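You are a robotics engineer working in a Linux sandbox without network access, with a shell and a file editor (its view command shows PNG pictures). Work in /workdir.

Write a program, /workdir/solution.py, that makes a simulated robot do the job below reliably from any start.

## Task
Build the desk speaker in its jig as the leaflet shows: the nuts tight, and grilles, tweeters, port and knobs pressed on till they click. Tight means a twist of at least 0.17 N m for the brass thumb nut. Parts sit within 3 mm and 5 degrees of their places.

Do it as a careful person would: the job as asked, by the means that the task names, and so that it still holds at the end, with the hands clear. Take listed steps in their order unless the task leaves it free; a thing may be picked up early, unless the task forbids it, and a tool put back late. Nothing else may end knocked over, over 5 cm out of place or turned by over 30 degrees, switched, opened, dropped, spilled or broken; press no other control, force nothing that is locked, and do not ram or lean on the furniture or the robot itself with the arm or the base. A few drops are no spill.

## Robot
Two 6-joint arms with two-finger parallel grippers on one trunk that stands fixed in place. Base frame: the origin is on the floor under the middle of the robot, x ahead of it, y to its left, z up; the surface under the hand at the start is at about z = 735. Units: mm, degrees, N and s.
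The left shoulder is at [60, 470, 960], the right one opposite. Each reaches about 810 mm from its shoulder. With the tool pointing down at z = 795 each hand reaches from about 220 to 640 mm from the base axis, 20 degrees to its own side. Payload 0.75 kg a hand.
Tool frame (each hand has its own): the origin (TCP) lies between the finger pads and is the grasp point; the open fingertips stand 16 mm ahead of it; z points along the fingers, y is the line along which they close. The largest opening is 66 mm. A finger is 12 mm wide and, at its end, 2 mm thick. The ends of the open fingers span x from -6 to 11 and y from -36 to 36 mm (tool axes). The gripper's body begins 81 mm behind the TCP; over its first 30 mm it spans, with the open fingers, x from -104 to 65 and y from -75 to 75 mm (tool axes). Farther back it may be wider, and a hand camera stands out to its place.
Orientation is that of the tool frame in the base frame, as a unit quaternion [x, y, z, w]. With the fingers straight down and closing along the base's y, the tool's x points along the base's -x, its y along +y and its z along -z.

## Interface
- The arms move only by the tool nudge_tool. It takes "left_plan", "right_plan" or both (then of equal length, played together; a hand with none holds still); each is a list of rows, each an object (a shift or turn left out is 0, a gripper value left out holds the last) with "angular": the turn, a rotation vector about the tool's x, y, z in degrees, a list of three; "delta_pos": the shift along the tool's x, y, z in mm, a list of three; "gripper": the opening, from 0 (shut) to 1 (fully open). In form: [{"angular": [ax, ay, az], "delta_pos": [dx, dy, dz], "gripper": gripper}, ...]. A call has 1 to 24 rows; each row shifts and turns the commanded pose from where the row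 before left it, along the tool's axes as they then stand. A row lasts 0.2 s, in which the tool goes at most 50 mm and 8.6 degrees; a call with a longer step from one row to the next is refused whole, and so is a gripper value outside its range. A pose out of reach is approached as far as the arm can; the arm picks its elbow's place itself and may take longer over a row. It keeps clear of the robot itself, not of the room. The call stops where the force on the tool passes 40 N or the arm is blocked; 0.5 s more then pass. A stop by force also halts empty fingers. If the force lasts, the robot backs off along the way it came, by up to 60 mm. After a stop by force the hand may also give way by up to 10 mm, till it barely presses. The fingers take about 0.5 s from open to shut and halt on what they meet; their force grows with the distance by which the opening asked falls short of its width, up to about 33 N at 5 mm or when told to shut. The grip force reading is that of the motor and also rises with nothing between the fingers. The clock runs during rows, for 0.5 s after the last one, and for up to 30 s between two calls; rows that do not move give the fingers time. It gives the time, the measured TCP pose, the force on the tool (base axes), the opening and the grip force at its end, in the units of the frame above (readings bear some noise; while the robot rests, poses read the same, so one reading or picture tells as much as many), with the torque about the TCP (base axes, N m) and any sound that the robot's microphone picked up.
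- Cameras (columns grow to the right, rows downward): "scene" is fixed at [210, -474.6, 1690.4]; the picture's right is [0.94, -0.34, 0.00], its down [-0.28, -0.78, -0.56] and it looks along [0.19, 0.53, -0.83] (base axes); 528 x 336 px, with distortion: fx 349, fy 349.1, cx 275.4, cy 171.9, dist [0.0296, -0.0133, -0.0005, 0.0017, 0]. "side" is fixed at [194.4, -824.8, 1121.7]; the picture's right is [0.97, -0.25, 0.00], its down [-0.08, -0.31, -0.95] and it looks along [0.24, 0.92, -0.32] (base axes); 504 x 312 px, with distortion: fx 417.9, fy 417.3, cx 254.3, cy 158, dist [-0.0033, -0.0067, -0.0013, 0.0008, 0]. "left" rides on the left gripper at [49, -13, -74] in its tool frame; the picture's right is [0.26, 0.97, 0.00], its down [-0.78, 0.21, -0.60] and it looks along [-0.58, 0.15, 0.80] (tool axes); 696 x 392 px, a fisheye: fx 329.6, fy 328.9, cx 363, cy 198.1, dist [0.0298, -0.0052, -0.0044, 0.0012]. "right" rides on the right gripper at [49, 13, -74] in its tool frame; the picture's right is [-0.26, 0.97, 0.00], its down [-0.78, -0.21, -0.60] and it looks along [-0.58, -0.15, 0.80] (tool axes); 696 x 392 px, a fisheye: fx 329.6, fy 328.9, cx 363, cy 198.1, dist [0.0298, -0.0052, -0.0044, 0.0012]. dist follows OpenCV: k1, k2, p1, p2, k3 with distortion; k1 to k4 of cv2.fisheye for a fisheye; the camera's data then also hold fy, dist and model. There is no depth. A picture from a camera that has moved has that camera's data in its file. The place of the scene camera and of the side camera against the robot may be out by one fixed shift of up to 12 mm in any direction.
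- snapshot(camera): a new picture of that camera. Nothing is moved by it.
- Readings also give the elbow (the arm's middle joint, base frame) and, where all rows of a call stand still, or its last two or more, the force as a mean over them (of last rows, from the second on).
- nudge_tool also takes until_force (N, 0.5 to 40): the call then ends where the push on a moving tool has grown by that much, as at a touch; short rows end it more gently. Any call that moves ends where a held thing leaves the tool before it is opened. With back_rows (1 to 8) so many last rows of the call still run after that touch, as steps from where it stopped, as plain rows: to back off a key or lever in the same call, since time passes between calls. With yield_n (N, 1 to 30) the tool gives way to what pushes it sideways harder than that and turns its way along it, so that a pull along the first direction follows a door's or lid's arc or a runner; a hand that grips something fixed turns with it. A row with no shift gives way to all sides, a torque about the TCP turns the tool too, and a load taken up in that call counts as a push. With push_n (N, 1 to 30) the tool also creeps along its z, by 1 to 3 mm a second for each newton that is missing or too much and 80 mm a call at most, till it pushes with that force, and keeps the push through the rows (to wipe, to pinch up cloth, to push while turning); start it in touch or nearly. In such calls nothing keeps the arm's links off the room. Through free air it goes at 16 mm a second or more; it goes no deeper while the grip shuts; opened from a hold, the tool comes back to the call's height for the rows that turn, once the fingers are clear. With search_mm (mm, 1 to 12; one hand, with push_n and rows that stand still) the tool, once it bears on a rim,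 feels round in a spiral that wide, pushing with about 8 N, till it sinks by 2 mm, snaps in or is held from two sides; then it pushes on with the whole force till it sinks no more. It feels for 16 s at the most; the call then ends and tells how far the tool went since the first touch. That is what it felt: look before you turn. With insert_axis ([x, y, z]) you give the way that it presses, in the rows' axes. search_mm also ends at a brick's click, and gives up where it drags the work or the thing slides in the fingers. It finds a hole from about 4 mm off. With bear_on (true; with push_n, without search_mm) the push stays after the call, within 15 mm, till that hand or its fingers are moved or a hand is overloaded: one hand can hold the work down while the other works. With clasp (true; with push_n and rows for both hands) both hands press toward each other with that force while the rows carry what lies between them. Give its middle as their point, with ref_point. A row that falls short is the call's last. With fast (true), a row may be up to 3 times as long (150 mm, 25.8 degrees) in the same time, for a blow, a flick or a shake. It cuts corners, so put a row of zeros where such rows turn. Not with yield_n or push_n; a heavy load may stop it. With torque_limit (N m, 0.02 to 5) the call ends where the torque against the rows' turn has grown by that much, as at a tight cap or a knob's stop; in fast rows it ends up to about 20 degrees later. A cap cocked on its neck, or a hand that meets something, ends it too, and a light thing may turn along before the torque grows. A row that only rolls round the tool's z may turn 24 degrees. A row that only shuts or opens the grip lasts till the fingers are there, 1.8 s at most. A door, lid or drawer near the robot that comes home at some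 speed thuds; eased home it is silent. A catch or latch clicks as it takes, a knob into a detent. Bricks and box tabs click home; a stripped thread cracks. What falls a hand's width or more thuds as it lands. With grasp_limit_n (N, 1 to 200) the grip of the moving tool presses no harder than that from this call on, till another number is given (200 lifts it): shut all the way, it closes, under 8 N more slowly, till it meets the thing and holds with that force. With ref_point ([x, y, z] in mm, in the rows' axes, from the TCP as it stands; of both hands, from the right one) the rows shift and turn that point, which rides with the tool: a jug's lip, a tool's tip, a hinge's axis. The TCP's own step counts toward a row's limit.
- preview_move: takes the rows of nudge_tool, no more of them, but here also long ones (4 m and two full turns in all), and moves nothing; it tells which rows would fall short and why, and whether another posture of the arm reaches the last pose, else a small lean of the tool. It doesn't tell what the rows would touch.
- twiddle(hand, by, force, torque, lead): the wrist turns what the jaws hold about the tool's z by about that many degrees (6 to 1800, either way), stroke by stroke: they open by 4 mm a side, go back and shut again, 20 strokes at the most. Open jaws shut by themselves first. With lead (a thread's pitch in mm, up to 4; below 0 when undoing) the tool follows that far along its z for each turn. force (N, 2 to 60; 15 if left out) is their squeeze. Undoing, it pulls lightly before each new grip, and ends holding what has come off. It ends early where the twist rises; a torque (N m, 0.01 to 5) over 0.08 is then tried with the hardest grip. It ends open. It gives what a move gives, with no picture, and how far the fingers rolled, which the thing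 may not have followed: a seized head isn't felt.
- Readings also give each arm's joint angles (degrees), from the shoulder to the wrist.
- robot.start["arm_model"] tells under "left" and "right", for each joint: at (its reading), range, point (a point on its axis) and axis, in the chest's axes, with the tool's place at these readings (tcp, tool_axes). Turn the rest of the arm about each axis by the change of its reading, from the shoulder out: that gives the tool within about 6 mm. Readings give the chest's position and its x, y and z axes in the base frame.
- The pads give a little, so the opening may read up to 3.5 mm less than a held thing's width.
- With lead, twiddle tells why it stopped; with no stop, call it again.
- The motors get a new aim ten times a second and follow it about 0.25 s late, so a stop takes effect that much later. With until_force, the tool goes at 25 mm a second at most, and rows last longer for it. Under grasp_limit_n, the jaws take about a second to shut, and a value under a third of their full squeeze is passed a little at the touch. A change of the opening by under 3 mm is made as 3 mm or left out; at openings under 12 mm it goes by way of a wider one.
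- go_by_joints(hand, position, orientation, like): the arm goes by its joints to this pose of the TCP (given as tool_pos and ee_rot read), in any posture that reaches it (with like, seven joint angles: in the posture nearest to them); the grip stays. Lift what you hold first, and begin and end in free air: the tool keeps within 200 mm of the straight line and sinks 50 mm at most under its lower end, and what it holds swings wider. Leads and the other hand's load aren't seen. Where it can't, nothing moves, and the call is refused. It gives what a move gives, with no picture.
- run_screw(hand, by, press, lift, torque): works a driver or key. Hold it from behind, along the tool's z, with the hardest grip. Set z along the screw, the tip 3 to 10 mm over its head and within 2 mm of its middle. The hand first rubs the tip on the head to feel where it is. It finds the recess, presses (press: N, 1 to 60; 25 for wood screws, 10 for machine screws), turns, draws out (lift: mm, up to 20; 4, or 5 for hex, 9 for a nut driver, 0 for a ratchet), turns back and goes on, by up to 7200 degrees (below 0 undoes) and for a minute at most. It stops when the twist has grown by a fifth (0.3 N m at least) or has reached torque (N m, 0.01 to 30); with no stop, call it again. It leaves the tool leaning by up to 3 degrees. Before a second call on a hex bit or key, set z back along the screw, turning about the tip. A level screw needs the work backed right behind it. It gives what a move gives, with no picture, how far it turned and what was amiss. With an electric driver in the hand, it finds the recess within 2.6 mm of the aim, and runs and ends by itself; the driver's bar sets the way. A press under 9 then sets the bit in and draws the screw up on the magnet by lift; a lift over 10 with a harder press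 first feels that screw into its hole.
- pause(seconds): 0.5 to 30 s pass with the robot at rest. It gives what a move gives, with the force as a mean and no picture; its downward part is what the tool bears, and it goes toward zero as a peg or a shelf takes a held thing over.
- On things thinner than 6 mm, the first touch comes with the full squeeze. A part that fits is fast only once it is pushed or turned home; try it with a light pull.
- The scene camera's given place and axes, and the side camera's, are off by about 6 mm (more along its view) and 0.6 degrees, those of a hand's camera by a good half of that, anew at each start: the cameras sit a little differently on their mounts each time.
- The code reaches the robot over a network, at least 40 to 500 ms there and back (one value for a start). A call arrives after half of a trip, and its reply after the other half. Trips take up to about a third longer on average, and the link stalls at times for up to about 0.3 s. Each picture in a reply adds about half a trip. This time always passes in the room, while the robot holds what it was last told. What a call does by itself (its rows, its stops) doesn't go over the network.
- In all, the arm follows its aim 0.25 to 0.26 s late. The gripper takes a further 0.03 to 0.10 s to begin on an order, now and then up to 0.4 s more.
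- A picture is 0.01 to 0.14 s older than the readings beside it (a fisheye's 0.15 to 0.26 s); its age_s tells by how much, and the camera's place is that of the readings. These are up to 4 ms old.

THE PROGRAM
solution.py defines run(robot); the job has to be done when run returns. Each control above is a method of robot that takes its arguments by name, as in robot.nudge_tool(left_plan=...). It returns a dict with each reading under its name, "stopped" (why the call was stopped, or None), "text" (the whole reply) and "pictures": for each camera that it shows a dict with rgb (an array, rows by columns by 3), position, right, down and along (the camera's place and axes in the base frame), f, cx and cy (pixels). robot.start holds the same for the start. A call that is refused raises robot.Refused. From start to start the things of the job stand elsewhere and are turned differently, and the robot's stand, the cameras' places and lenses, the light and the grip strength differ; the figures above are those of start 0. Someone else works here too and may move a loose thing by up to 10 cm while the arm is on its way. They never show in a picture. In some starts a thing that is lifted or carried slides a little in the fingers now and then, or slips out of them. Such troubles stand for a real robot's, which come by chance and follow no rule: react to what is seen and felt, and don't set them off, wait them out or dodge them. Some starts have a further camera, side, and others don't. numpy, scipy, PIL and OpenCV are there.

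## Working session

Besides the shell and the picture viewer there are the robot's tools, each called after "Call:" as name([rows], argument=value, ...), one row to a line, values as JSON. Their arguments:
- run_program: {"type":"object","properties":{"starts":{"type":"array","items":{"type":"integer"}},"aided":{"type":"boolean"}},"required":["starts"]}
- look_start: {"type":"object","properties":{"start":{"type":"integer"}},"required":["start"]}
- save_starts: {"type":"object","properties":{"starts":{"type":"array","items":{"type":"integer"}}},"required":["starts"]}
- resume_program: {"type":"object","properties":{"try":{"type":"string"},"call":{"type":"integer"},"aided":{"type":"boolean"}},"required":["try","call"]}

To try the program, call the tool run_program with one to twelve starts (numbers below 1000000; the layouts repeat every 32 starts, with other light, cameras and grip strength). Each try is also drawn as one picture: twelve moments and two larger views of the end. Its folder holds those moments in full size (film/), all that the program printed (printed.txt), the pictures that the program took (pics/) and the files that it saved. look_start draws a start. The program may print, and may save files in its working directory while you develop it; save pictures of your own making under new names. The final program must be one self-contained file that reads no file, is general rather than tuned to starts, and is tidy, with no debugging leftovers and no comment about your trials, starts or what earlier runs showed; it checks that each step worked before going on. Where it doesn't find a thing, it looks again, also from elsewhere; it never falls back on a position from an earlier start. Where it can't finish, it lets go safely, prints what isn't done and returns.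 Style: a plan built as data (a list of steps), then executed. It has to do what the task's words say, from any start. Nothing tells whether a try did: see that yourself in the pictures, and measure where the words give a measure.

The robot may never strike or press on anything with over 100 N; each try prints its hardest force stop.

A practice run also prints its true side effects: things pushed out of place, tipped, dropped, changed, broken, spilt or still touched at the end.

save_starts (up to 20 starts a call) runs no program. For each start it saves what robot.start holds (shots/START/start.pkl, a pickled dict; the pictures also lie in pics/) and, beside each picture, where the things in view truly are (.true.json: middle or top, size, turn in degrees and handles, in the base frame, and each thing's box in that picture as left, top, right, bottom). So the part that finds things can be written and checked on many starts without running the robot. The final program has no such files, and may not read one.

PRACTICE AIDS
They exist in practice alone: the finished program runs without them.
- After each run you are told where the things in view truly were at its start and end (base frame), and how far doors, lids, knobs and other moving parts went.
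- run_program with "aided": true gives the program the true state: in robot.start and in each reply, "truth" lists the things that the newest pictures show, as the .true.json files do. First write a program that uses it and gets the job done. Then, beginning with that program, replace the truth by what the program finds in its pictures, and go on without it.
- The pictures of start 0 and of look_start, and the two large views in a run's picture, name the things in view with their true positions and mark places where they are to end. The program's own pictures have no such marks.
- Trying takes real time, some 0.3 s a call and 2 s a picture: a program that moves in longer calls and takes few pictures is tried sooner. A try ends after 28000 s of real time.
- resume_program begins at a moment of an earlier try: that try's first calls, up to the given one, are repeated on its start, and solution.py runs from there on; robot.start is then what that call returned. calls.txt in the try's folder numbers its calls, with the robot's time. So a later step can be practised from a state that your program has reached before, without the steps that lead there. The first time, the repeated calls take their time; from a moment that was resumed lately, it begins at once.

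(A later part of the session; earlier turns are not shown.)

Call:
run_program(starts=[5,19,24,16,27,23,12,7,26,13,17,21])

```text
start 5: the program ran to its end; ended at 632 s after 336 calls; force stops 0; side effects: none; picture: runs/014_start5/film.png
truly, at the start (base frame, mm): battery pack middle [395.0, 128.0, 744.0], turned 147.0 degrees; control amplifier middle [344.0, 0.0, 775.0], turned 95.0 degrees; ply divider middle [598.0, 285.0, 770.0], turned -90.0 degrees; damping pad middle [612.0, 474.0, 749.0], turned 99.0 degrees; ply divider middle [642.0, 285.0, 770.0], turned -90.0 degrees; damping pad middle [603.0, 395.0, 749.0], turned -79.0 degrees; front baffle middle [460.0, 358.0, 759.0], turned -90.0 degrees; full range driver middle [417.0, -80.0, 751.0], turned -93.0 degrees; full range driver middle [484.0, -206.0, 751.0], turned 82.0 degrees; brass thumb nut middle [429.0, 62.0, 741.0], turned -2.0 degrees; brass thumb nut middle [577.0, -216.0, 741.0], turned -62.0 degrees; brass thumb nut middle [422.0, 9.0, 741.0], turned 76.0 degrees; brass thumb nut middle [511.0, -270.0, 741.0], turned 51.0 degrees; driver grille middle [394.0, -161.0, 742.0], turned 25.0 degrees; driver grille middle [604.0, -392.0, 742.0], turned -176.0 degrees; small tweeter middle [454.0, -334.0, 747.0], turned 25.0 degrees
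truly, at the end (base frame, mm): battery pack middle [503.0, 29.0, 753.0], turned 90.0 degrees; control amplifier middle [573.0, 27.0, 789.0], turned -96.0 degrees; ply divider middle [529.0, -13.0, 774.0], turned 0.0 degrees; damping pad middle [526.0, 115.0, 758.0], turned 90.0 degrees; ply divider middle [529.0, 72.0, 774.0], turned 0.0 degrees; damping pad middle [528.0, -55.0, 758.0], turned 91.0 degrees; front baffle middle [460.0, 358.0, 759.0], turned -90.0 degrees; full range driver middle [417.0, -80.0, 751.0], turned -93.0 degrees; full range driver middle [484.0, -206.0, 751.0], turned 82.0 degrees; brass thumb nut middle [429.0, 62.0, 741.0], turned -2.0 degrees; brass thumb nut middle [577.0, -216.0, 741.0], turned -62.0 degrees; brass thumb nut middle [422.0, 9.0, 741.0], turned 76.0 degrees; brass thumb nut middle [511.0, -270.0, 741.0], turned 51.0 degrees; driver grille middle [394.0, -161.0, 742.0], turned 25.0 degrees; driver grille middle [604.0, -392.0, 742.0], turned -176.0 degrees; small tweeter middle [454.0, -334.0, 747.0], turned 25.0 degrees
robot 632 s, real 1043 s, 336 calls

start 19: the program ran to its end; ended at 799 s after 347 calls; force stops 5, the hardest at 56 N; side effects: none; picture: runs/014_start19/film.png
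truly, at the start (base frame, mm): battery pack middle [368.0, 321.0, 744.0], turned 76.0 degrees; control amplifier middle [390.0, 156.0, 775.0], turned -137.0 degrees; ply divider middle [598.0, 335.0, 770.0], turned -90.0 degrees; damping pad middle [610.0, 529.0, 749.0], turned -64.0 degrees; ply divider middle [642.0, 335.0, 770.0], turned -90.0 degrees; damping pad middle [610.0, 448.0, 749.0], turned -86.0 degrees; front baffle middle [460.0, 408.0, 759.0], turned -90.0 degrees; full range driver middle [470.0, -133.0, 751.0], turned -134.0 degrees; full range driver middle [355.0, -93.0, 751.0], turned 163.0 degrees; brass thumb nut middle [550.0, -189.0, 741.0], turned -91.0 degrees; brass thumb nut middle [380.0, -184.0, 741.0], turned -104.0 degrees; brass thumb nut middle [634.0, 45.0, 741.0], turned 80.0 degrees; brass thumb nut middle [554.0, -342.0, 741.0], turned -87.0 degrees; driver grille middle [660.0, -394.0, 742.0], turned -77.0 degrees; driver grille middle [544.0, -253.0, 742.0], turned -77.0 degrees; small tweeter middle [448.0, -274.0, 747.0], turned -78.0 degrees
truly, at the end (base frame, mm): battery pack middle [504.0, 80.0, 753.0], turned -90.0 degrees; control amplifier middle [427.0, 97.0, 775.0], turned 166.0 degrees; ply divider middle [531.0, 39.0, 774.0], turned 0.0 degrees; damping pad middle [534.0, -3.0, 786.0], turned 90.0 degrees; ply divider middle [531.0, 123.0, 774.0], turned 0.0 degrees; damping pad middle [534.0, -3.0, 758.0], turned 90.0 degrees; front baffle middle [461.0, 408.0, 759.0], turned -88.0 degrees; full range driver middle [470.0, -133.0, 751.0], turned -134.0 degrees; full range driver middle [355.0, -93.0, 751.0], turned 163.0 degrees; brass thumb nut middle [550.0, -189.0, 741.0], turned -91.0 degrees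; brass thumb nut middle [380.0, -184.0, 741.0], turned -104.0 degrees; brass thumb nut middle [634.0, 45.0, 741.0], turned 80.0 degrees; brass thumb nut middle [554.0, -342.0, 741.0], turned -87.0 degrees; driver grille middle [660.0, -394.0, 742.0], turned -77.0 degrees; driver grille middle [544.0, -253.0, 742.0], turned -77.0 degrees; small tweeter middle [448.0, -274.0, 747.0], turned -78.0 degrees
the amplifier could not be fitted
no pad is to be seen
no pad is to be seen
robot 799 s, real 1173 s, 347 calls

start 24: the program ran to its end; ended at 446 s after 222 calls; force stops 0; side effects: none; picture: runs/014_start24/film.png
truly, at the start (base frame, mm): battery pack middle [327.0, 392.0, 744.0], turned -70.0 degrees; control amplifier middle [401.0, 128.0, 775.0], turned 153.0 degrees; ply divider middle [598.0, 385.0, 770.0], turned -90.0 degrees; damping pad middle [592.0, 583.0, 749.0], turned -120.0 degrees; ply divider middle [642.0, 385.0, 770.0], turned -90.0 degrees; damping pad middle [601.0, 501.0, 749.0], turned -87.0 degrees; front baffle middle [460.0, 458.0, 759.0], turned -90.0 degrees; full range driver middle [387.0, -213.0, 751.0], turned -75.0 degrees; full range driver middle [548.0, -110.0, 751.0], turned 79.0 degrees; brass thumb nut middle [351.0, 298.0, 741.0], turned 73.0 degrees; brass thumb nut middle [367.0, -140.0, 741.0], turned 74.0 degrees; brass thumb nut middle [646.0, 74.0, 741.0], turned -82.0 degrees; brass thumb nut middle [479.0, -53.0, 741.0], turned -30.0 degrees; driver grille middle [632.0, -78.0, 742.0], turned 103.0 degrees; driver grille middle [484.0, -222.0, 742.0], turned -151.0 degrees; small tweeter middle [404.0, 10.0, 747.0], turned 42.0 degrees
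truly, at the end (base frame, mm): battery pack middle [503.0, 132.0, 753.0], turned 90.0 degrees; control amplifier middle [560.0, 131.0, 784.0], turned -90.0 degrees; ply divider middle [529.0, 89.0, 774.0], turned 0.0 degrees; damping pad middle [532.0, 45.0, 758.0], turned -90.0 degrees; ply divider middle [529.0, 173.0, 774.0], turned 0.0 degrees; damping pad middle [534.0, 46.0, 786.0], turned -90.0 degrees; front baffle middle [460.0, 458.0, 759.0], turned -90.0 degrees; full range driver middle [387.0, -213.0, 751.0], turned -75.0 degrees; full range driver middle [548.0, -110.0, 751.0], turned 79.0 degrees; brass thumb nut middle [351.0, 298.0, 741.0], turned 73.0 degrees; brass thumb nut middle [367.0, -140.0, 741.0], turned 74.0 degrees; brass thumb nut middle [646.0, 74.0, 741.0], turned -82.0 degrees; brass thumb nut middle [479.0, -53.0, 741.0], turned -30.0 degrees; driver grille middle [632.0, -78.0, 742.0], turned 103.0 degrees; driver grille middle [484.0, -222.0, 742.0], turned -151.0 degrees; small tweeter middle [404.0, 10.0, 747.0], turned 42.0 degrees
no pad is to be seen
robot 446 s, real 770 s, 222 calls

start 16: the program ran to its end; ended at 850 s after 441 calls; force stops 0; side effects: ds pad0 is still touched; picture: runs/014_start16/film.png
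truly, at the start (base frame, mm): battery pack middle [357.0, 44.0, 744.0], turned -6.0 degrees; control amplifier middle [336.0, -33.0, 775.0], turned 164.0 degrees; ply divider middle [548.0, 185.0, 770.0], turned -90.0 degrees; damping pad middle [544.0, 387.0, 749.0], turned -104.0 degrees; ply divider middle [592.0, 185.0, 770.0], turned -90.0 degrees; damping pad middle [545.0, 297.0, 749.0], turned -84.0 degrees; front baffle middle [410.0, 258.0, 759.0], turned -90.0 degrees; full range driver middle [586.0, -457.0, 751.0], turned -72.0 degrees; full range driver middle [374.0, -366.0, 751.0], turned 37.0 degrees; brass thumb nut middle [353.0, -125.0, 741.0], turned 148.0 degrees; brass thumb nut middle [495.0, -268.0, 741.0], turned -100.0 degrees; brass thumb nut middle [515.0, -418.0, 741.0], turned 60.0 degrees; brass thumb nut middle [451.0, -381.0, 741.0], turned 143.0 degrees; driver grille middle [328.0, -512.0, 742.0], turned 7.0 degrees; driver grille middle [583.0, -536.0, 742.0], turned 2.0 degrees; small tweeter middle [349.0, -263.0, 747.0], turned 156.0 degrees
truly, at the end (base frame, mm): battery pack middle [454.0, -68.0, 753.0], turned 90.0 degrees; control amplifier middle [510.0, -69.0, 784.0], turned -90.0 degrees; ply divider middle [479.0, -111.0, 774.0], turned 0.0 degrees; damping pad middle [480.0, -153.0, 783.0], turned 90.0 degrees; ply divider middle [479.0, -27.0, 774.0], turned 0.0 degrees; damping pad middle [482.0, -155.0, 757.0], turned 91.0 degrees; front baffle middle [410.0, 258.0, 759.0], turned -90.0 degrees; full range driver middle [586.0, -457.0, 751.0], turned -72.0 degrees; full range driver middle [374.0, -366.0, 751.0], turned 37.0 degrees; brass thumb nut middle [353.0, -125.0, 741.0], turned 148.0 degrees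; brass thumb nut middle [495.0, -268.0, 741.0], turned -100.0 degrees; brass thumb nut middle [515.0, -418.0, 741.0], turned 60.0 degrees; brass thumb nut middle [451.0, -381.0, 741.0], turned 143.0 degrees; driver grille middle [328.0, -512.0, 742.0], turned 7.0 degrees; driver grille middle [583.0, -536.0, 742.0], turned 2.0 degrees; small tweeter middle [349.0, -263.0, 747.0], turned 156.0 degrees
, line 1056, in follow
    if not self.play(motion if opening is None else motion.grip(opening, wait=False)):
           ~~~~~~~~~^^^^^^^^^^^^^^^^^^^^^^^^^^^^^^^^^^^^^^^^^^^^^^^^^^^^^^^^^^^^^^^^^
  File "solution.py", line 1032, in play
    self.call("nudge_tool", **options, **{
    ~~~~~~~~~^^^^^^^^^^^^^^^^^^^^^^^^^^^^^
        motion.side + "_plan": motion.rows[first:first + MOST_ROWS] for motion in motions})
        ^^^^^^^^^^^^^^^^^^^^^^^^^^^^^^^^^^^^^^^^^^^^^^^^^^^^^^^^^^^^^^^^^^^^^^^^^^^^^^^^^^^
  File "solution.py", line 1007, in call
    self.reply = getattr(self.robot, control)(**arguments)
                 ~~~~~~~~~~~~~~~~~~~~~~~~~~~~^^^^^^^^^^^^^
  File "solution.py", line 2134, in call
    if _STATE["time"] > _STATE.get("limit", 4000): raise RuntimeError("time limit")
                                                   ^^^^^^^^^^^^^^^^^^^^^^^^^^^^^^^^
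RuntimeError: time limit

robot 850 s, real 1299 s, 442 calls

start 27: the program ran to its end; ended at 571 s after 255 calls; force stops 0; side effects: none; picture: runs/014_start27/film.png
truly, at the start (base frame, mm): battery pack middle [295.0, 278.0, 744.0], turned -54.0 degrees; control amplifier middle [340.0, -20.0, 775.0], turned 114.0 degrees; ply divider middle [548.0, 235.0, 770.0], turned -90.0 degrees; damping pad middle [584.0, 416.0, 749.0], turned -87.0 degrees; ply divider middle [592.0, 235.0, 770.0], turned -90.0 degrees; damping pad middle [557.0, 349.0, 749.0], turned -88.0 degrees; front baffle middle [410.0, 308.0, 759.0], turned -90.0 degrees; full range driver middle [370.0, -276.0, 751.0], turned -61.0 degrees; full range driver middle [301.0, -111.0, 751.0], turned 75.0 degrees; brass thumb nut middle [368.0, -114.0, 741.0], turned 127.0 degrees; brass thumb nut middle [308.0, 50.0, 741.0], turned 64.0 degrees; brass thumb nut middle [448.0, -407.0, 741.0], turned -59.0 degrees; brass thumb nut middle [612.0, -399.0, 741.0], turned 40.0 degrees; driver grille middle [361.0, -369.0, 742.0], turned 70.0 degrees; driver grille middle [593.0, -319.0, 742.0], turned -104.0 degrees; small tweeter middle [271.0, -360.0, 747.0], turned 85.0 degrees
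truly, at the end (base frame, mm): battery pack middle [454.0, -21.0, 753.0], turned -90.0 degrees; control amplifier middle [512.0, -19.0, 784.0], turned -89.0 degrees; ply divider middle [480.0, 23.0, 774.0], turned 0.0 degrees; damping pad middle [482.0, 62.0, 758.0], turned -90.0 degrees; ply divider middle [481.0, -62.0, 774.0], turned 0.0 degrees; damping pad middle [480.0, -104.0, 758.0], turned 90.0 degrees; front baffle middle [410.0, 308.0, 759.0], turned -90.0 degrees; full range driver middle [370.0, -276.0, 751.0], turned -61.0 degrees; full range driver middle [301.0, -111.0, 751.0], turned 75.0 degrees; brass thumb nut middle [368.0, -114.0, 741.0], turned 127.0 degrees; brass thumb nut middle [308.0, 50.0, 741.0], turned 64.0 degrees; brass thumb nut middle [448.0, -407.0, 741.0], turned -59.0 degrees; brass thumb nut middle [612.0, -399.0, 741.0], turned 40.0 degrees; driver grille middle [361.0, -369.0, 742.0], turned 70.0 degrees; driver grille middle [593.0, -319.0, 742.0], turned -104.0 degrees; small tweeter middle [271.0, -360.0, 747.0], turned 85.0 degrees
the pad could not be fitted
robot 571 s, real 861 s, 255 calls

start 23: the program ran to its end; ended at 410 s after 209 calls; force stops 0; side effects: none; picture: runs/014_start23/film.png
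truly, at the start (base frame, mm): battery pack middle [250.0, 385.0, 744.0], turned -81.0 degrees; control amplifier middle [308.0, 62.0, 775.0], turned 124.0 degrees; ply divider middle [498.0, 335.0, 770.0], turned -90.0 degrees; damping pad middle [518.0, 540.0, 749.0], turned -86.0 degrees; ply divider middle [542.0, 335.0, 770.0], turned -90.0 degrees; damping pad middle [510.0, 454.0, 749.0], turned -105.0 degrees; front baffle middle [360.0, 408.0, 759.0], turned -90.0 degrees; full range driver middle [424.0, -163.0, 751.0], turned 40.0 degrees; full range driver middle [541.0, -375.0, 751.0], turned 151.0 degrees; brass thumb nut middle [288.0, 178.0, 741.0], turned 4.0 degrees; brass thumb nut middle [532.0, 152.0, 741.0], turned -160.0 degrees; brass thumb nut middle [301.0, -278.0, 741.0], turned -32.0 degrees; brass thumb nut middle [276.0, -121.0, 741.0], turned -69.0 degrees; driver grille middle [522.0, -172.0, 742.0], turned -120.0 degrees; driver grille middle [417.0, -379.0, 742.0], turned -135.0 degrees; small tweeter middle [348.0, -146.0, 747.0], turned -40.0 degrees
truly, at the end (base frame, mm): battery pack middle [250.0, 385.0, 744.0], turned -81.0 degrees; control amplifier middle [308.0, 62.0, 775.0], turned 124.0 degrees; ply divider middle [429.0, 38.0, 774.0], turned 0.0 degrees; damping pad middle [431.0, 163.0, 758.0], turned -90.0 degrees; ply divider middle [430.0, 123.0, 774.0], turned 0.0 degrees; damping pad middle [430.0, -4.0, 758.0], turned -89.0 degrees; front baffle middle [360.0, 408.0, 759.0], turned -90.0 degrees; full range driver middle [424.0, -163.0, 751.0], turned 40.0 degrees; full range driver middle [541.0, -375.0, 751.0], turned 151.0 degrees; brass thumb nut middle [288.0, 178.0, 741.0], turned 4.0 degrees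; brass thumb nut middle [532.0, 152.0, 741.0], turned -160.0 degrees; brass thumb nut middle [301.0, -278.0, 741.0], turned -32.0 degrees; brass thumb nut middle [276.0, -121.0, 741.0], turned -69.0 degrees; driver grille middle [522.0, -172.0, 742.0], turned -120.0 degrees; driver grille middle [417.0, -379.0, 742.0], turned -135.0 degrees; small tweeter middle [348.0, -146.0, 747.0], turned -40.0 degrees
the pad could not be fitted
robot 410 s, real 700 s, 209 calls

start 12: the program ran to its end; ended at 533 s after 281 calls; force stops 0; side effects: none; picture: runs/014_start12/film.png
truly, at the start (base frame, mm): battery pack middle [397.0, -185.0, 744.0], turned 24.0 degrees; control amplifier middle [299.0, 304.0, 775.0], turned 85.0 degrees; ply divider middle [548.0, 285.0, 770.0], turned -90.0 degrees; damping pad middle [581.0, 474.0, 749.0], turned 78.0 degrees; ply divider middle [592.0, 285.0, 770.0], turned -90.0 degrees; damping pad middle [580.0, 389.0, 749.0], turned -83.0 degrees; front baffle middle [410.0, 358.0, 759.0], turned -90.0 degrees; full range driver middle [547.0, -164.0, 751.0], turned 16.0 degrees; full range driver middle [449.0, -449.0, 751.0], turned 73.0 degrees; brass thumb nut middle [583.0, 114.0, 741.0], turned -122.0 degrees; brass thumb nut middle [290.0, -198.0, 741.0], turned -105.0 degrees; brass thumb nut middle [590.0, 56.0, 741.0], turned -76.0 degrees; brass thumb nut middle [544.0, -342.0, 741.0], turned -28.0 degrees; driver grille middle [316.0, -19.0, 742.0], turned -163.0 degrees; driver grille middle [526.0, -267.0, 742.0], turned 172.0 degrees; small tweeter middle [311.0, -308.0, 747.0], turned -104.0 degrees
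truly, at the end (base frame, mm): battery pack middle [454.0, 31.0, 753.0], turned 90.0 degrees; control amplifier middle [510.0, 30.0, 784.0], turned -90.0 degrees; ply divider middle [479.0, -11.0, 774.0], turned 0.0 degrees; damping pad middle [478.0, 114.0, 758.0], turned 90.0 degrees; ply divider middle [479.0, 73.0, 774.0], turned 0.0 degrees; damping pad middle [480.0, -53.0, 758.0], turned 90.0 degrees; front baffle middle [410.0, 358.0, 759.0], turned -90.0 degrees; full range driver middle [547.0, -164.0, 751.0], turned 16.0 degrees; full range driver middle [449.0, -449.0, 751.0], turned 73.0 degrees; brass thumb nut middle [290.0, -198.0, 741.0], turned -105.0 degrees; brass thumb nut middle [544.0, -342.0, 741.0], turned -28.0 degrees; driver grille middle [316.0, -19.0, 742.0], turned -163.0 degrees; driver grille middle [526.0, -267.0, 742.0], turned 172.0 degrees; small tweeter middle [311.0, -308.0, 747.0], turned -104.0 degrees; small tweeter middle [601.0, -429.0, 747.0], turned -58.0 degrees; control knob middle [384.0, -257.0, 743.0], turned -72.0 degrees
robot 533 s, real 864 s, 281 calls

start 7: the program ran to its end; ended at 576 s after 273 calls; force stops 0; side effects: none; picture: runs/014_start7/film.png
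truly, at the start (base frame, mm): battery pack middle [348.0, 116.0, 744.0], turned 177.0 degrees; control amplifier middle [288.0, 324.0, 775.0], turned -146.0 degrees; ply divider middle [548.0, 335.0, 770.0], turned -90.0 degrees; damping pad middle [549.0, 521.0, 749.0], turned -99.0 degrees; ply divider middle [592.0, 335.0, 770.0], turned -90.0 degrees; damping pad middle [571.0, 440.0, 749.0], turned -82.0 degrees; front baffle middle [410.0, 408.0, 759.0], turned -90.0 degrees; full range driver middle [513.0, -128.0, 751.0], turned 18.0 degrees; full range driver middle [430.0, -234.0, 751.0], turned 35.0 degrees; brass thumb nut middle [580.0, -49.0, 741.0], turned -96.0 degrees; brass thumb nut middle [339.0, 192.0, 741.0], turned -77.0 degrees; brass thumb nut middle [352.0, -114.0, 741.0], turned 111.0 degrees; brass thumb nut middle [559.0, -221.0, 741.0], turned 59.0 degrees; driver grille middle [420.0, -139.0, 742.0], turned -172.0 degrees; driver grille middle [565.0, -351.0, 742.0], turned 107.0 degrees; small tweeter middle [269.0, -132.0, 747.0], turned 164.0 degrees
truly, at the end (base frame, mm): battery pack middle [454.0, 81.0, 753.0], turned 90.0 degrees; control amplifier middle [510.0, 80.0, 784.0], turned -90.0 degrees; ply divider middle [480.0, 39.0, 774.0], turned 0.0 degrees; damping pad middle [476.0, 164.0, 758.0], turned -91.0 degrees; ply divider middle [479.0, 123.0, 774.0], turned 0.0 degrees; damping pad middle [479.0, -3.0, 758.0], turned 91.0 degrees; front baffle middle [410.0, 408.0, 759.0], turned -90.0 degrees; full range driver middle [513.0, -128.0, 751.0], turned 18.0 degrees; full range driver middle [430.0, -234.0, 751.0], turned 35.0 degrees; brass thumb nut middle [580.0, -49.0, 741.0], turned -96.0 degrees; brass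 thumb nut middle [339.0, 192.0, 741.0], turned -77.0 degrees; brass thumb nut middle [352.0, -114.0, 741.0], turned 111.0 degrees; brass thumb nut middle [559.0, -221.0, 741.0], turned 59.0 degrees; driver grille middle [420.0, -139.0, 742.0], turned -172.0 degrees; driver grille middle [565.0, -351.0, 742.0], turned 107.0 degrees; small tweeter middle [269.0, -132.0, 747.0], turned 164.0 degrees
robot 576 s, real 923 s, 273 calls

start 26: the program ran to its end; ended at 622 s after 300 calls; force stops 0; side effects: none; picture: runs/014_start26/film.png
truly, at the start (base frame, mm): battery pack middle [345.0, 317.0, 744.0], turned -41.0 degrees; control amplifier middle [375.0, -12.0, 775.0], turned -119.0 degrees; ply divider middle [598.0, 285.0, 770.0], turned -90.0 degrees; damping pad middle [638.0, 481.0, 749.0], turned -90.0 degrees; ply divider middle [642.0, 285.0, 770.0], turned -90.0 degrees; damping pad middle [587.0, 416.0, 749.0], turned -88.0 degrees; front baffle middle [460.0, 358.0, 759.0], turned -90.0 degrees; full range driver middle [649.0, 84.0, 751.0], turned 107.0 degrees; full range driver middle [411.0, -268.0, 751.0], turned -128.0 degrees; brass thumb nut middle [649.0, -196.0, 741.0], turned 35.0 degrees; brass thumb nut middle [348.0, 139.0, 741.0], turned 45.0 degrees; brass thumb nut middle [388.0, -156.0, 741.0], turned -122.0 degrees; brass thumb nut middle [507.0, -203.0, 741.0], turned -68.0 degrees; driver grille middle [432.0, -402.0, 742.0], turned 177.0 degrees; driver grille middle [600.0, -343.0, 742.0], turned 127.0 degrees; small tweeter middle [650.0, -80.0, 747.0], turned 170.0 degrees
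truly, at the end (base frame, mm): battery pack middle [505.0, 29.0, 753.0], turned -90.0 degrees; control amplifier middle [561.0, 29.0, 784.0], turned -90.0 degrees; ply divider middle [530.0, -13.0, 774.0], turned 0.0 degrees; damping pad middle [531.0, 116.0, 758.0], turned -89.0 degrees; ply divider middle [524.0, 53.0, 802.0], turned 16.0 degrees; damping pad middle [531.0, -55.0, 758.0], turned 90.0 degrees; front baffle middle [460.0, 358.0, 759.0], turned -90.0 degrees; full range driver middle [649.0, 84.0, 751.0], turned 107.0 degrees; full range driver middle [411.0, -268.0, 751.0], turned -128.0 degrees; brass thumb nut middle [649.0, -196.0, 741.0], turned 35.0 degrees; brass thumb nut middle [348.0, 139.0, 741.0], turned 45.0 degrees; brass thumb nut middle [388.0, -156.0, 741.0], turned -122.0 degrees; brass thumb nut middle [507.0, -203.0, 741.0], turned -68.0 degrees; driver grille middle [432.0, -402.0, 742.0], turned 177.0 degrees; driver grille middle [600.0, -343.0, 742.0], turned 127.0 degrees; small tweeter middle [650.0, -80.0, 747.0], turned 170.0 degrees
the divider could not be fitted
the pad could not be fitted
robot 622 s, real 1006 s, 300 calls

start 13: the program ran to its end; ended at 786 s after 379 calls; force stops 0; side effects: none; picture: runs/014_start13/film.png
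truly, at the start (base frame, mm): battery pack middle [333.0, 344.0, 744.0], turned -6.0 degrees; control amplifier middle [388.0, 198.0, 775.0], turned 22.0 degrees; ply divider middle [598.0, 385.0, 770.0], turned -90.0 degrees; damping pad middle [622.0, 605.0, 749.0], turned 67.0 degrees; ply divider middle [642.0, 385.0, 770.0], turned -90.0 degrees; damping pad middle [631.0, 503.0, 749.0], turned -173.0 degrees; front baffle middle [460.0, 458.0, 759.0], turned -90.0 degrees; full range driver middle [491.0, -62.0, 751.0], turned 150.0 degrees; full range driver middle [515.0, -279.0, 751.0], turned -73.0 degrees; brass thumb nut middle [372.0, 28.0, 741.0], turned 82.0 degrees; brass thumb nut middle [322.0, 12.0, 741.0], turned 96.0 degrees; brass thumb nut middle [368.0, -183.0, 741.0], turned -76.0 degrees; brass thumb nut middle [567.0, -398.0, 741.0], turned -87.0 degrees; driver grille middle [590.0, -93.0, 742.0], turned -60.0 degrees; driver grille middle [593.0, -186.0, 742.0], turned -87.0 degrees; small tweeter middle [621.0, -330.0, 747.0], turned -176.0 degrees
truly, at the end (base frame, mm): battery pack middle [333.0, 344.0, 744.0], turned -6.0 degrees; control amplifier middle [388.0, 198.0, 775.0], turned 22.0 degrees; ply divider middle [598.0, 385.0, 770.0], turned -90.0 degrees; damping pad middle [622.0, 605.0, 749.0], turned 67.0 degrees; ply divider middle [642.0, 385.0, 770.0], turned -90.0 degrees; damping pad middle [631.0, 503.0, 749.0], turned -173.0 degrees; front baffle middle [529.0, 132.0, 809.0], turned -90.0 degrees; full range driver middle [491.0, -62.0, 751.0], turned 150.0 degrees; full range driver middle [515.0, -279.0, 751.0], turned -73.0 degrees; brass thumb nut middle [579.0, 11.0, 820.0], turned 23.0 degrees; brass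 thumb nut middle [479.0, 251.0, 820.0], turned -131.0 degrees; brass thumb nut middle [579.0, 251.0, 820.0], turned 73.0 degrees; brass thumb nut middle [567.0, -398.0, 741.0], turned -87.0 degrees; driver grille middle [590.0, -93.0, 742.0], turned -60.0 degrees; driver grille middle [593.0, -186.0, 742.0], turned -87.0 degrees; small tweeter middle [621.0, -330.0, 747.0], turned -176.0 degrees
robot 786 s, real 1684 s, 379 calls

start 17: the program ran to its end; ended at 850 s after 418 calls; force stops 0; side effects: ds nut0 is still touched; picture: runs/014_start17/film.png
truly, at the start (base frame, mm): battery pack middle [400.0, -66.0, 744.0], turned -128.0 degrees; control amplifier middle [410.0, 107.0, 775.0], turned -109.0 degrees; ply divider middle [598.0, 285.0, 770.0], turned -90.0 degrees; damping pad middle [590.0, 490.0, 749.0], turned -97.0 degrees; ply divider middle [642.0, 285.0, 770.0], turned -90.0 degrees; damping pad middle [615.0, 394.0, 749.0], turned -98.0 degrees; front baffle middle [460.0, 358.0, 759.0], turned -90.0 degrees; full range driver middle [466.0, -294.0, 751.0], turned -9.0 degrees; full range driver middle [405.0, -454.0, 751.0], turned 156.0 degrees; brass thumb nut middle [535.0, 210.0, 741.0], turned 70.0 degrees; brass thumb nut middle [636.0, -310.0, 741.0], turned -134.0 degrees; brass thumb nut middle [584.0, -437.0, 741.0], turned 47.0 degrees; brass thumb nut middle [542.0, -375.0, 741.0], turned 153.0 degrees; driver grille middle [624.0, -226.0, 742.0], turned 30.0 degrees; driver grille middle [364.0, -283.0, 742.0], turned 95.0 degrees; small tweeter middle [658.0, -83.0, 747.0], turned 12.0 degrees
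truly, at the end (base frame, mm): battery pack middle [400.0, -66.0, 744.0], turned -128.0 degrees; control amplifier middle [410.0, 107.0, 775.0], turned -109.0 degrees; ply divider middle [598.0, 285.0, 770.0], turned -90.0 degrees; damping pad middle [590.0, 490.0, 749.0], turned -97.0 degrees; ply divider middle [642.0, 285.0, 770.0], turned -90.0 degrees; damping pad middle [615.0, 394.0, 749.0], turned -98.0 degrees; front baffle middle [529.0, 29.0, 815.0], turned -90.0 degrees; full range driver middle [466.0, -294.0, 751.0], turned -9.0 degrees; full range driver middle [405.0, -454.0, 751.0], turned 156.0 degrees; brass thumb nut middle [579.0, 149.0, 835.0], turned -83.0 degrees; brass thumb nut middle [580.0, -90.0, 821.0], turned -166.0 degrees; brass thumb nut middle [584.0, -437.0, 741.0], turned 47.0 degrees; brass thumb nut middle [542.0, -375.0, 741.0], turned 153.0 degrees; driver grille middle [624.0, -226.0, 742.0], turned 30.0 degrees; driver grille middle [364.0, -283.0, 742.0], turned 95.0 degrees; small tweeter middle [658.0, -83.0, 747.0], turned 12.0 degrees
at, angle, idle = self.start_thread(part, step), stroke, []
                        ~~~~~~~~~~~~~~~~~^^^^^^^^^^^^
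  File "solution.py", line 1932, in start_thread
    target = self.line_up(part, step)
  File "solution.py", line 1780, in line_up
    view = self.arms.look(self.hold.side)
  File "solution.py", line 1097, in look
    return HandView(self.calibration, side, picture or self.snapshot(side), self.given[side], self.width(side))
                                                       ~~~~~~~~~~~~~^^^^^^
  File "solution.py", line 1092, in snapshot
    return self.robot.snapshot(camera=side)["pictures"][side]
           ~~~~~~~~~~~~~~~~~~~^^^^^^^^^^^^^
  File "solution.py", line 2134, in call
    if _STATE["time"] > _STATE.get("limit", 4000): raise RuntimeError("time limit")
                                                   ^^^^^^^^^^^^^^^^^^^^^^^^^^^^^^^^
RuntimeError: time limit

robot 850 s, real 1423 s, 419 calls

start 21: the program ran to its end; ended at 852 s after 428 calls; force stops 0; side effects: none; picture: runs/014_start21/film.png
truly, at the start (base frame, mm): battery pack middle [292.0, 120.0, 744.0], turned -111.0 degrees; control amplifier middle [357.0, 29.0, 775.0], turned -101.0 degrees; ply divider middle [548.0, 185.0, 770.0], turned -90.0 degrees; damping pad middle [549.0, 398.0, 749.0], turned -92.0 degrees; ply divider middle [592.0, 185.0, 770.0], turned -90.0 degrees; damping pad middle [549.0, 319.0, 749.0], turned -107.0 degrees; front baffle middle [410.0, 258.0, 759.0], turned -90.0 degrees; full range driver middle [323.0, -436.0, 751.0], turned -110.0 degrees; full range driver middle [421.0, -389.0, 751.0], turned 6.0 degrees; brass thumb nut middle [308.0, -140.0, 741.0], turned 155.0 degrees; brass thumb nut middle [599.0, -56.0, 741.0], turned 18.0 degrees; brass thumb nut middle [369.0, -123.0, 741.0], turned 33.0 degrees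; brass thumb nut middle [601.0, -250.0, 741.0], turned 158.0 degrees; driver grille middle [388.0, -534.0, 742.0], turned 81.0 degrees; driver grille middle [408.0, -271.0, 742.0], turned 126.0 degrees; small tweeter middle [611.0, -573.0, 747.0], turned -76.0 degrees
truly, at the end (base frame, mm): battery pack middle [292.0, 120.0, 744.0], turned -111.0 degrees; control amplifier middle [357.0, 29.0, 775.0], turned -101.0 degrees; ply divider middle [548.0, 185.0, 770.0], turned -90.0 degrees; damping pad middle [549.0, 398.0, 749.0], turned -92.0 degrees; ply divider middle [592.0, 185.0, 770.0], turned -90.0 degrees; damping pad middle [549.0, 319.0, 749.0], turned -107.0 degrees; front baffle middle [410.0, 258.0, 759.0], turned -90.0 degrees; full range driver middle [323.0, -436.0, 751.0], turned -110.0 degrees; full range driver middle [421.0, -389.0, 751.0], turned 6.0 degrees; brass thumb nut middle [431.0, 50.0, 820.0], turned -69.0 degrees; brass thumb nut middle [599.0, -56.0, 741.0], turned 18.0 degrees; brass thumb nut middle [531.0, 49.0, 826.0], turned -97.0 degrees; brass thumb nut middle [601.0, -250.0, 741.0], turned 158.0 degrees; driver grille middle [388.0, -534.0, 742.0], turned 81.0 degrees; driver grille middle [408.0, -271.0, 742.0], turned 126.0 degrees; small tweeter middle [611.0, -573.0, 747.0], turned -76.0 degrees
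the baffle is out of reach
no nut is to be seen
it
    self.attempt(part, leg)
    ~~~~~~~~~~~~^^^^^^^^^^^
  File "solution.py", line 2017, in attempt
    self.pick(part, leg)
    ~~~~~~~~~^^^^^^^^^^^
  File "solution.py", line 1684, in pick
    if not self.sight(arms.look(side), part, 30, 6.0):
                      ~~~~~~~~~^^^^^^
  File "solution.py", line 1097, in look
    return HandView(self.calibration, side, picture or self.snapshot(side), self.given[side], self.width(side))
                                                       ~~~~~~~~~~~~~^^^^^^
  File "solution.py", line 1092, in snapshot
    return self.robot.snapshot(camera=side)["pictures"][side]
           ~~~~~~~~~~~~~~~~~~~^^^^^^^^^^^^^
  File "solution.py", line 2134, in call
    if _STATE["time"] > _STATE.get("limit", 4000): raise RuntimeError("time limit")
                                                   ^^^^^^^^^^^^^^^^^^^^^^^^^^^^^^^^
RuntimeError: time limit

robot 852 s, real 1122 s, 429 calls
```

```bash
cd /workdir; ls; ls src tmp; wc -l src/*
```

```text
pics
runs
shots
solution.py
src
src_008
src_013
start0
tmp
src:
a_base.py
b_shape.py
c_view.py
d_models.py
e_kin.py
f_find.py
g_arms.py
h_bench.py
i_plan.py
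j_move.py
k_hand.py
l_work.py
m_run.py

tmp:
a.png
b.png
build.py
ct.py
d1.py
d2.py
d3.py
d4.py
det0.pkl
det2.pkl
dev.py
devtail.py
dims.py
ed.py
f1.py
f2.py
fing.py
fits.pkl
fitsdb.py
fr.py
fr2.py
geo.py
j1.py
j2.py
j3.py
j4.py
j5.py
ke.py
kin.py
l2.py
lg.py
m0.png
m1.png
med_left.png
med_right.png
mock.py
mont.py
n1.pkl
n1.py
n2.py
n3.py
n4.py
n5.py
o1.txt
o2.txt
obl.py
obl_driver.pkl
obl_grille.pkl
obl_knob.pkl
obl_nut.pkl
obl_port.pkl
obl_tweeter.pkl
ov.py
p1.py
plot.py
pm.py
pm2.py
pm3.py
pnp0.py
q1.py
q2.py
q3.py
q4.py
q5.py
q6.py
r1.py
r2.py
r3.py
r4.py
r5.py
r6.py
r7.py
rect039.png
rect044.png
s0_left.png
s0_right.png
s0_scene.png
s0_side.png
sv.pkl
t1.py
t2.py
t3.py
t4.py
tr.sh
truths.py
v1.py
v2.py
x10.py
x11.py
x12.py
x9.py
xbuild.py
xlib.py
xlib2.py
zoom.py
   102 src/a_base.py
   144 src/b_shape.py
   157 src/c_view.py
   193 src/d_models.py
   162 src/e_kin.py
    90 src/f_find.py
   264 src/g_arms.py
   191 src/h_bench.py
   166 src/i_plan.py
   175 src/j_move.py
   192 src/k_hand.py
   212 src/l_work.py
    38 src/m_run.py
  2086 total
```

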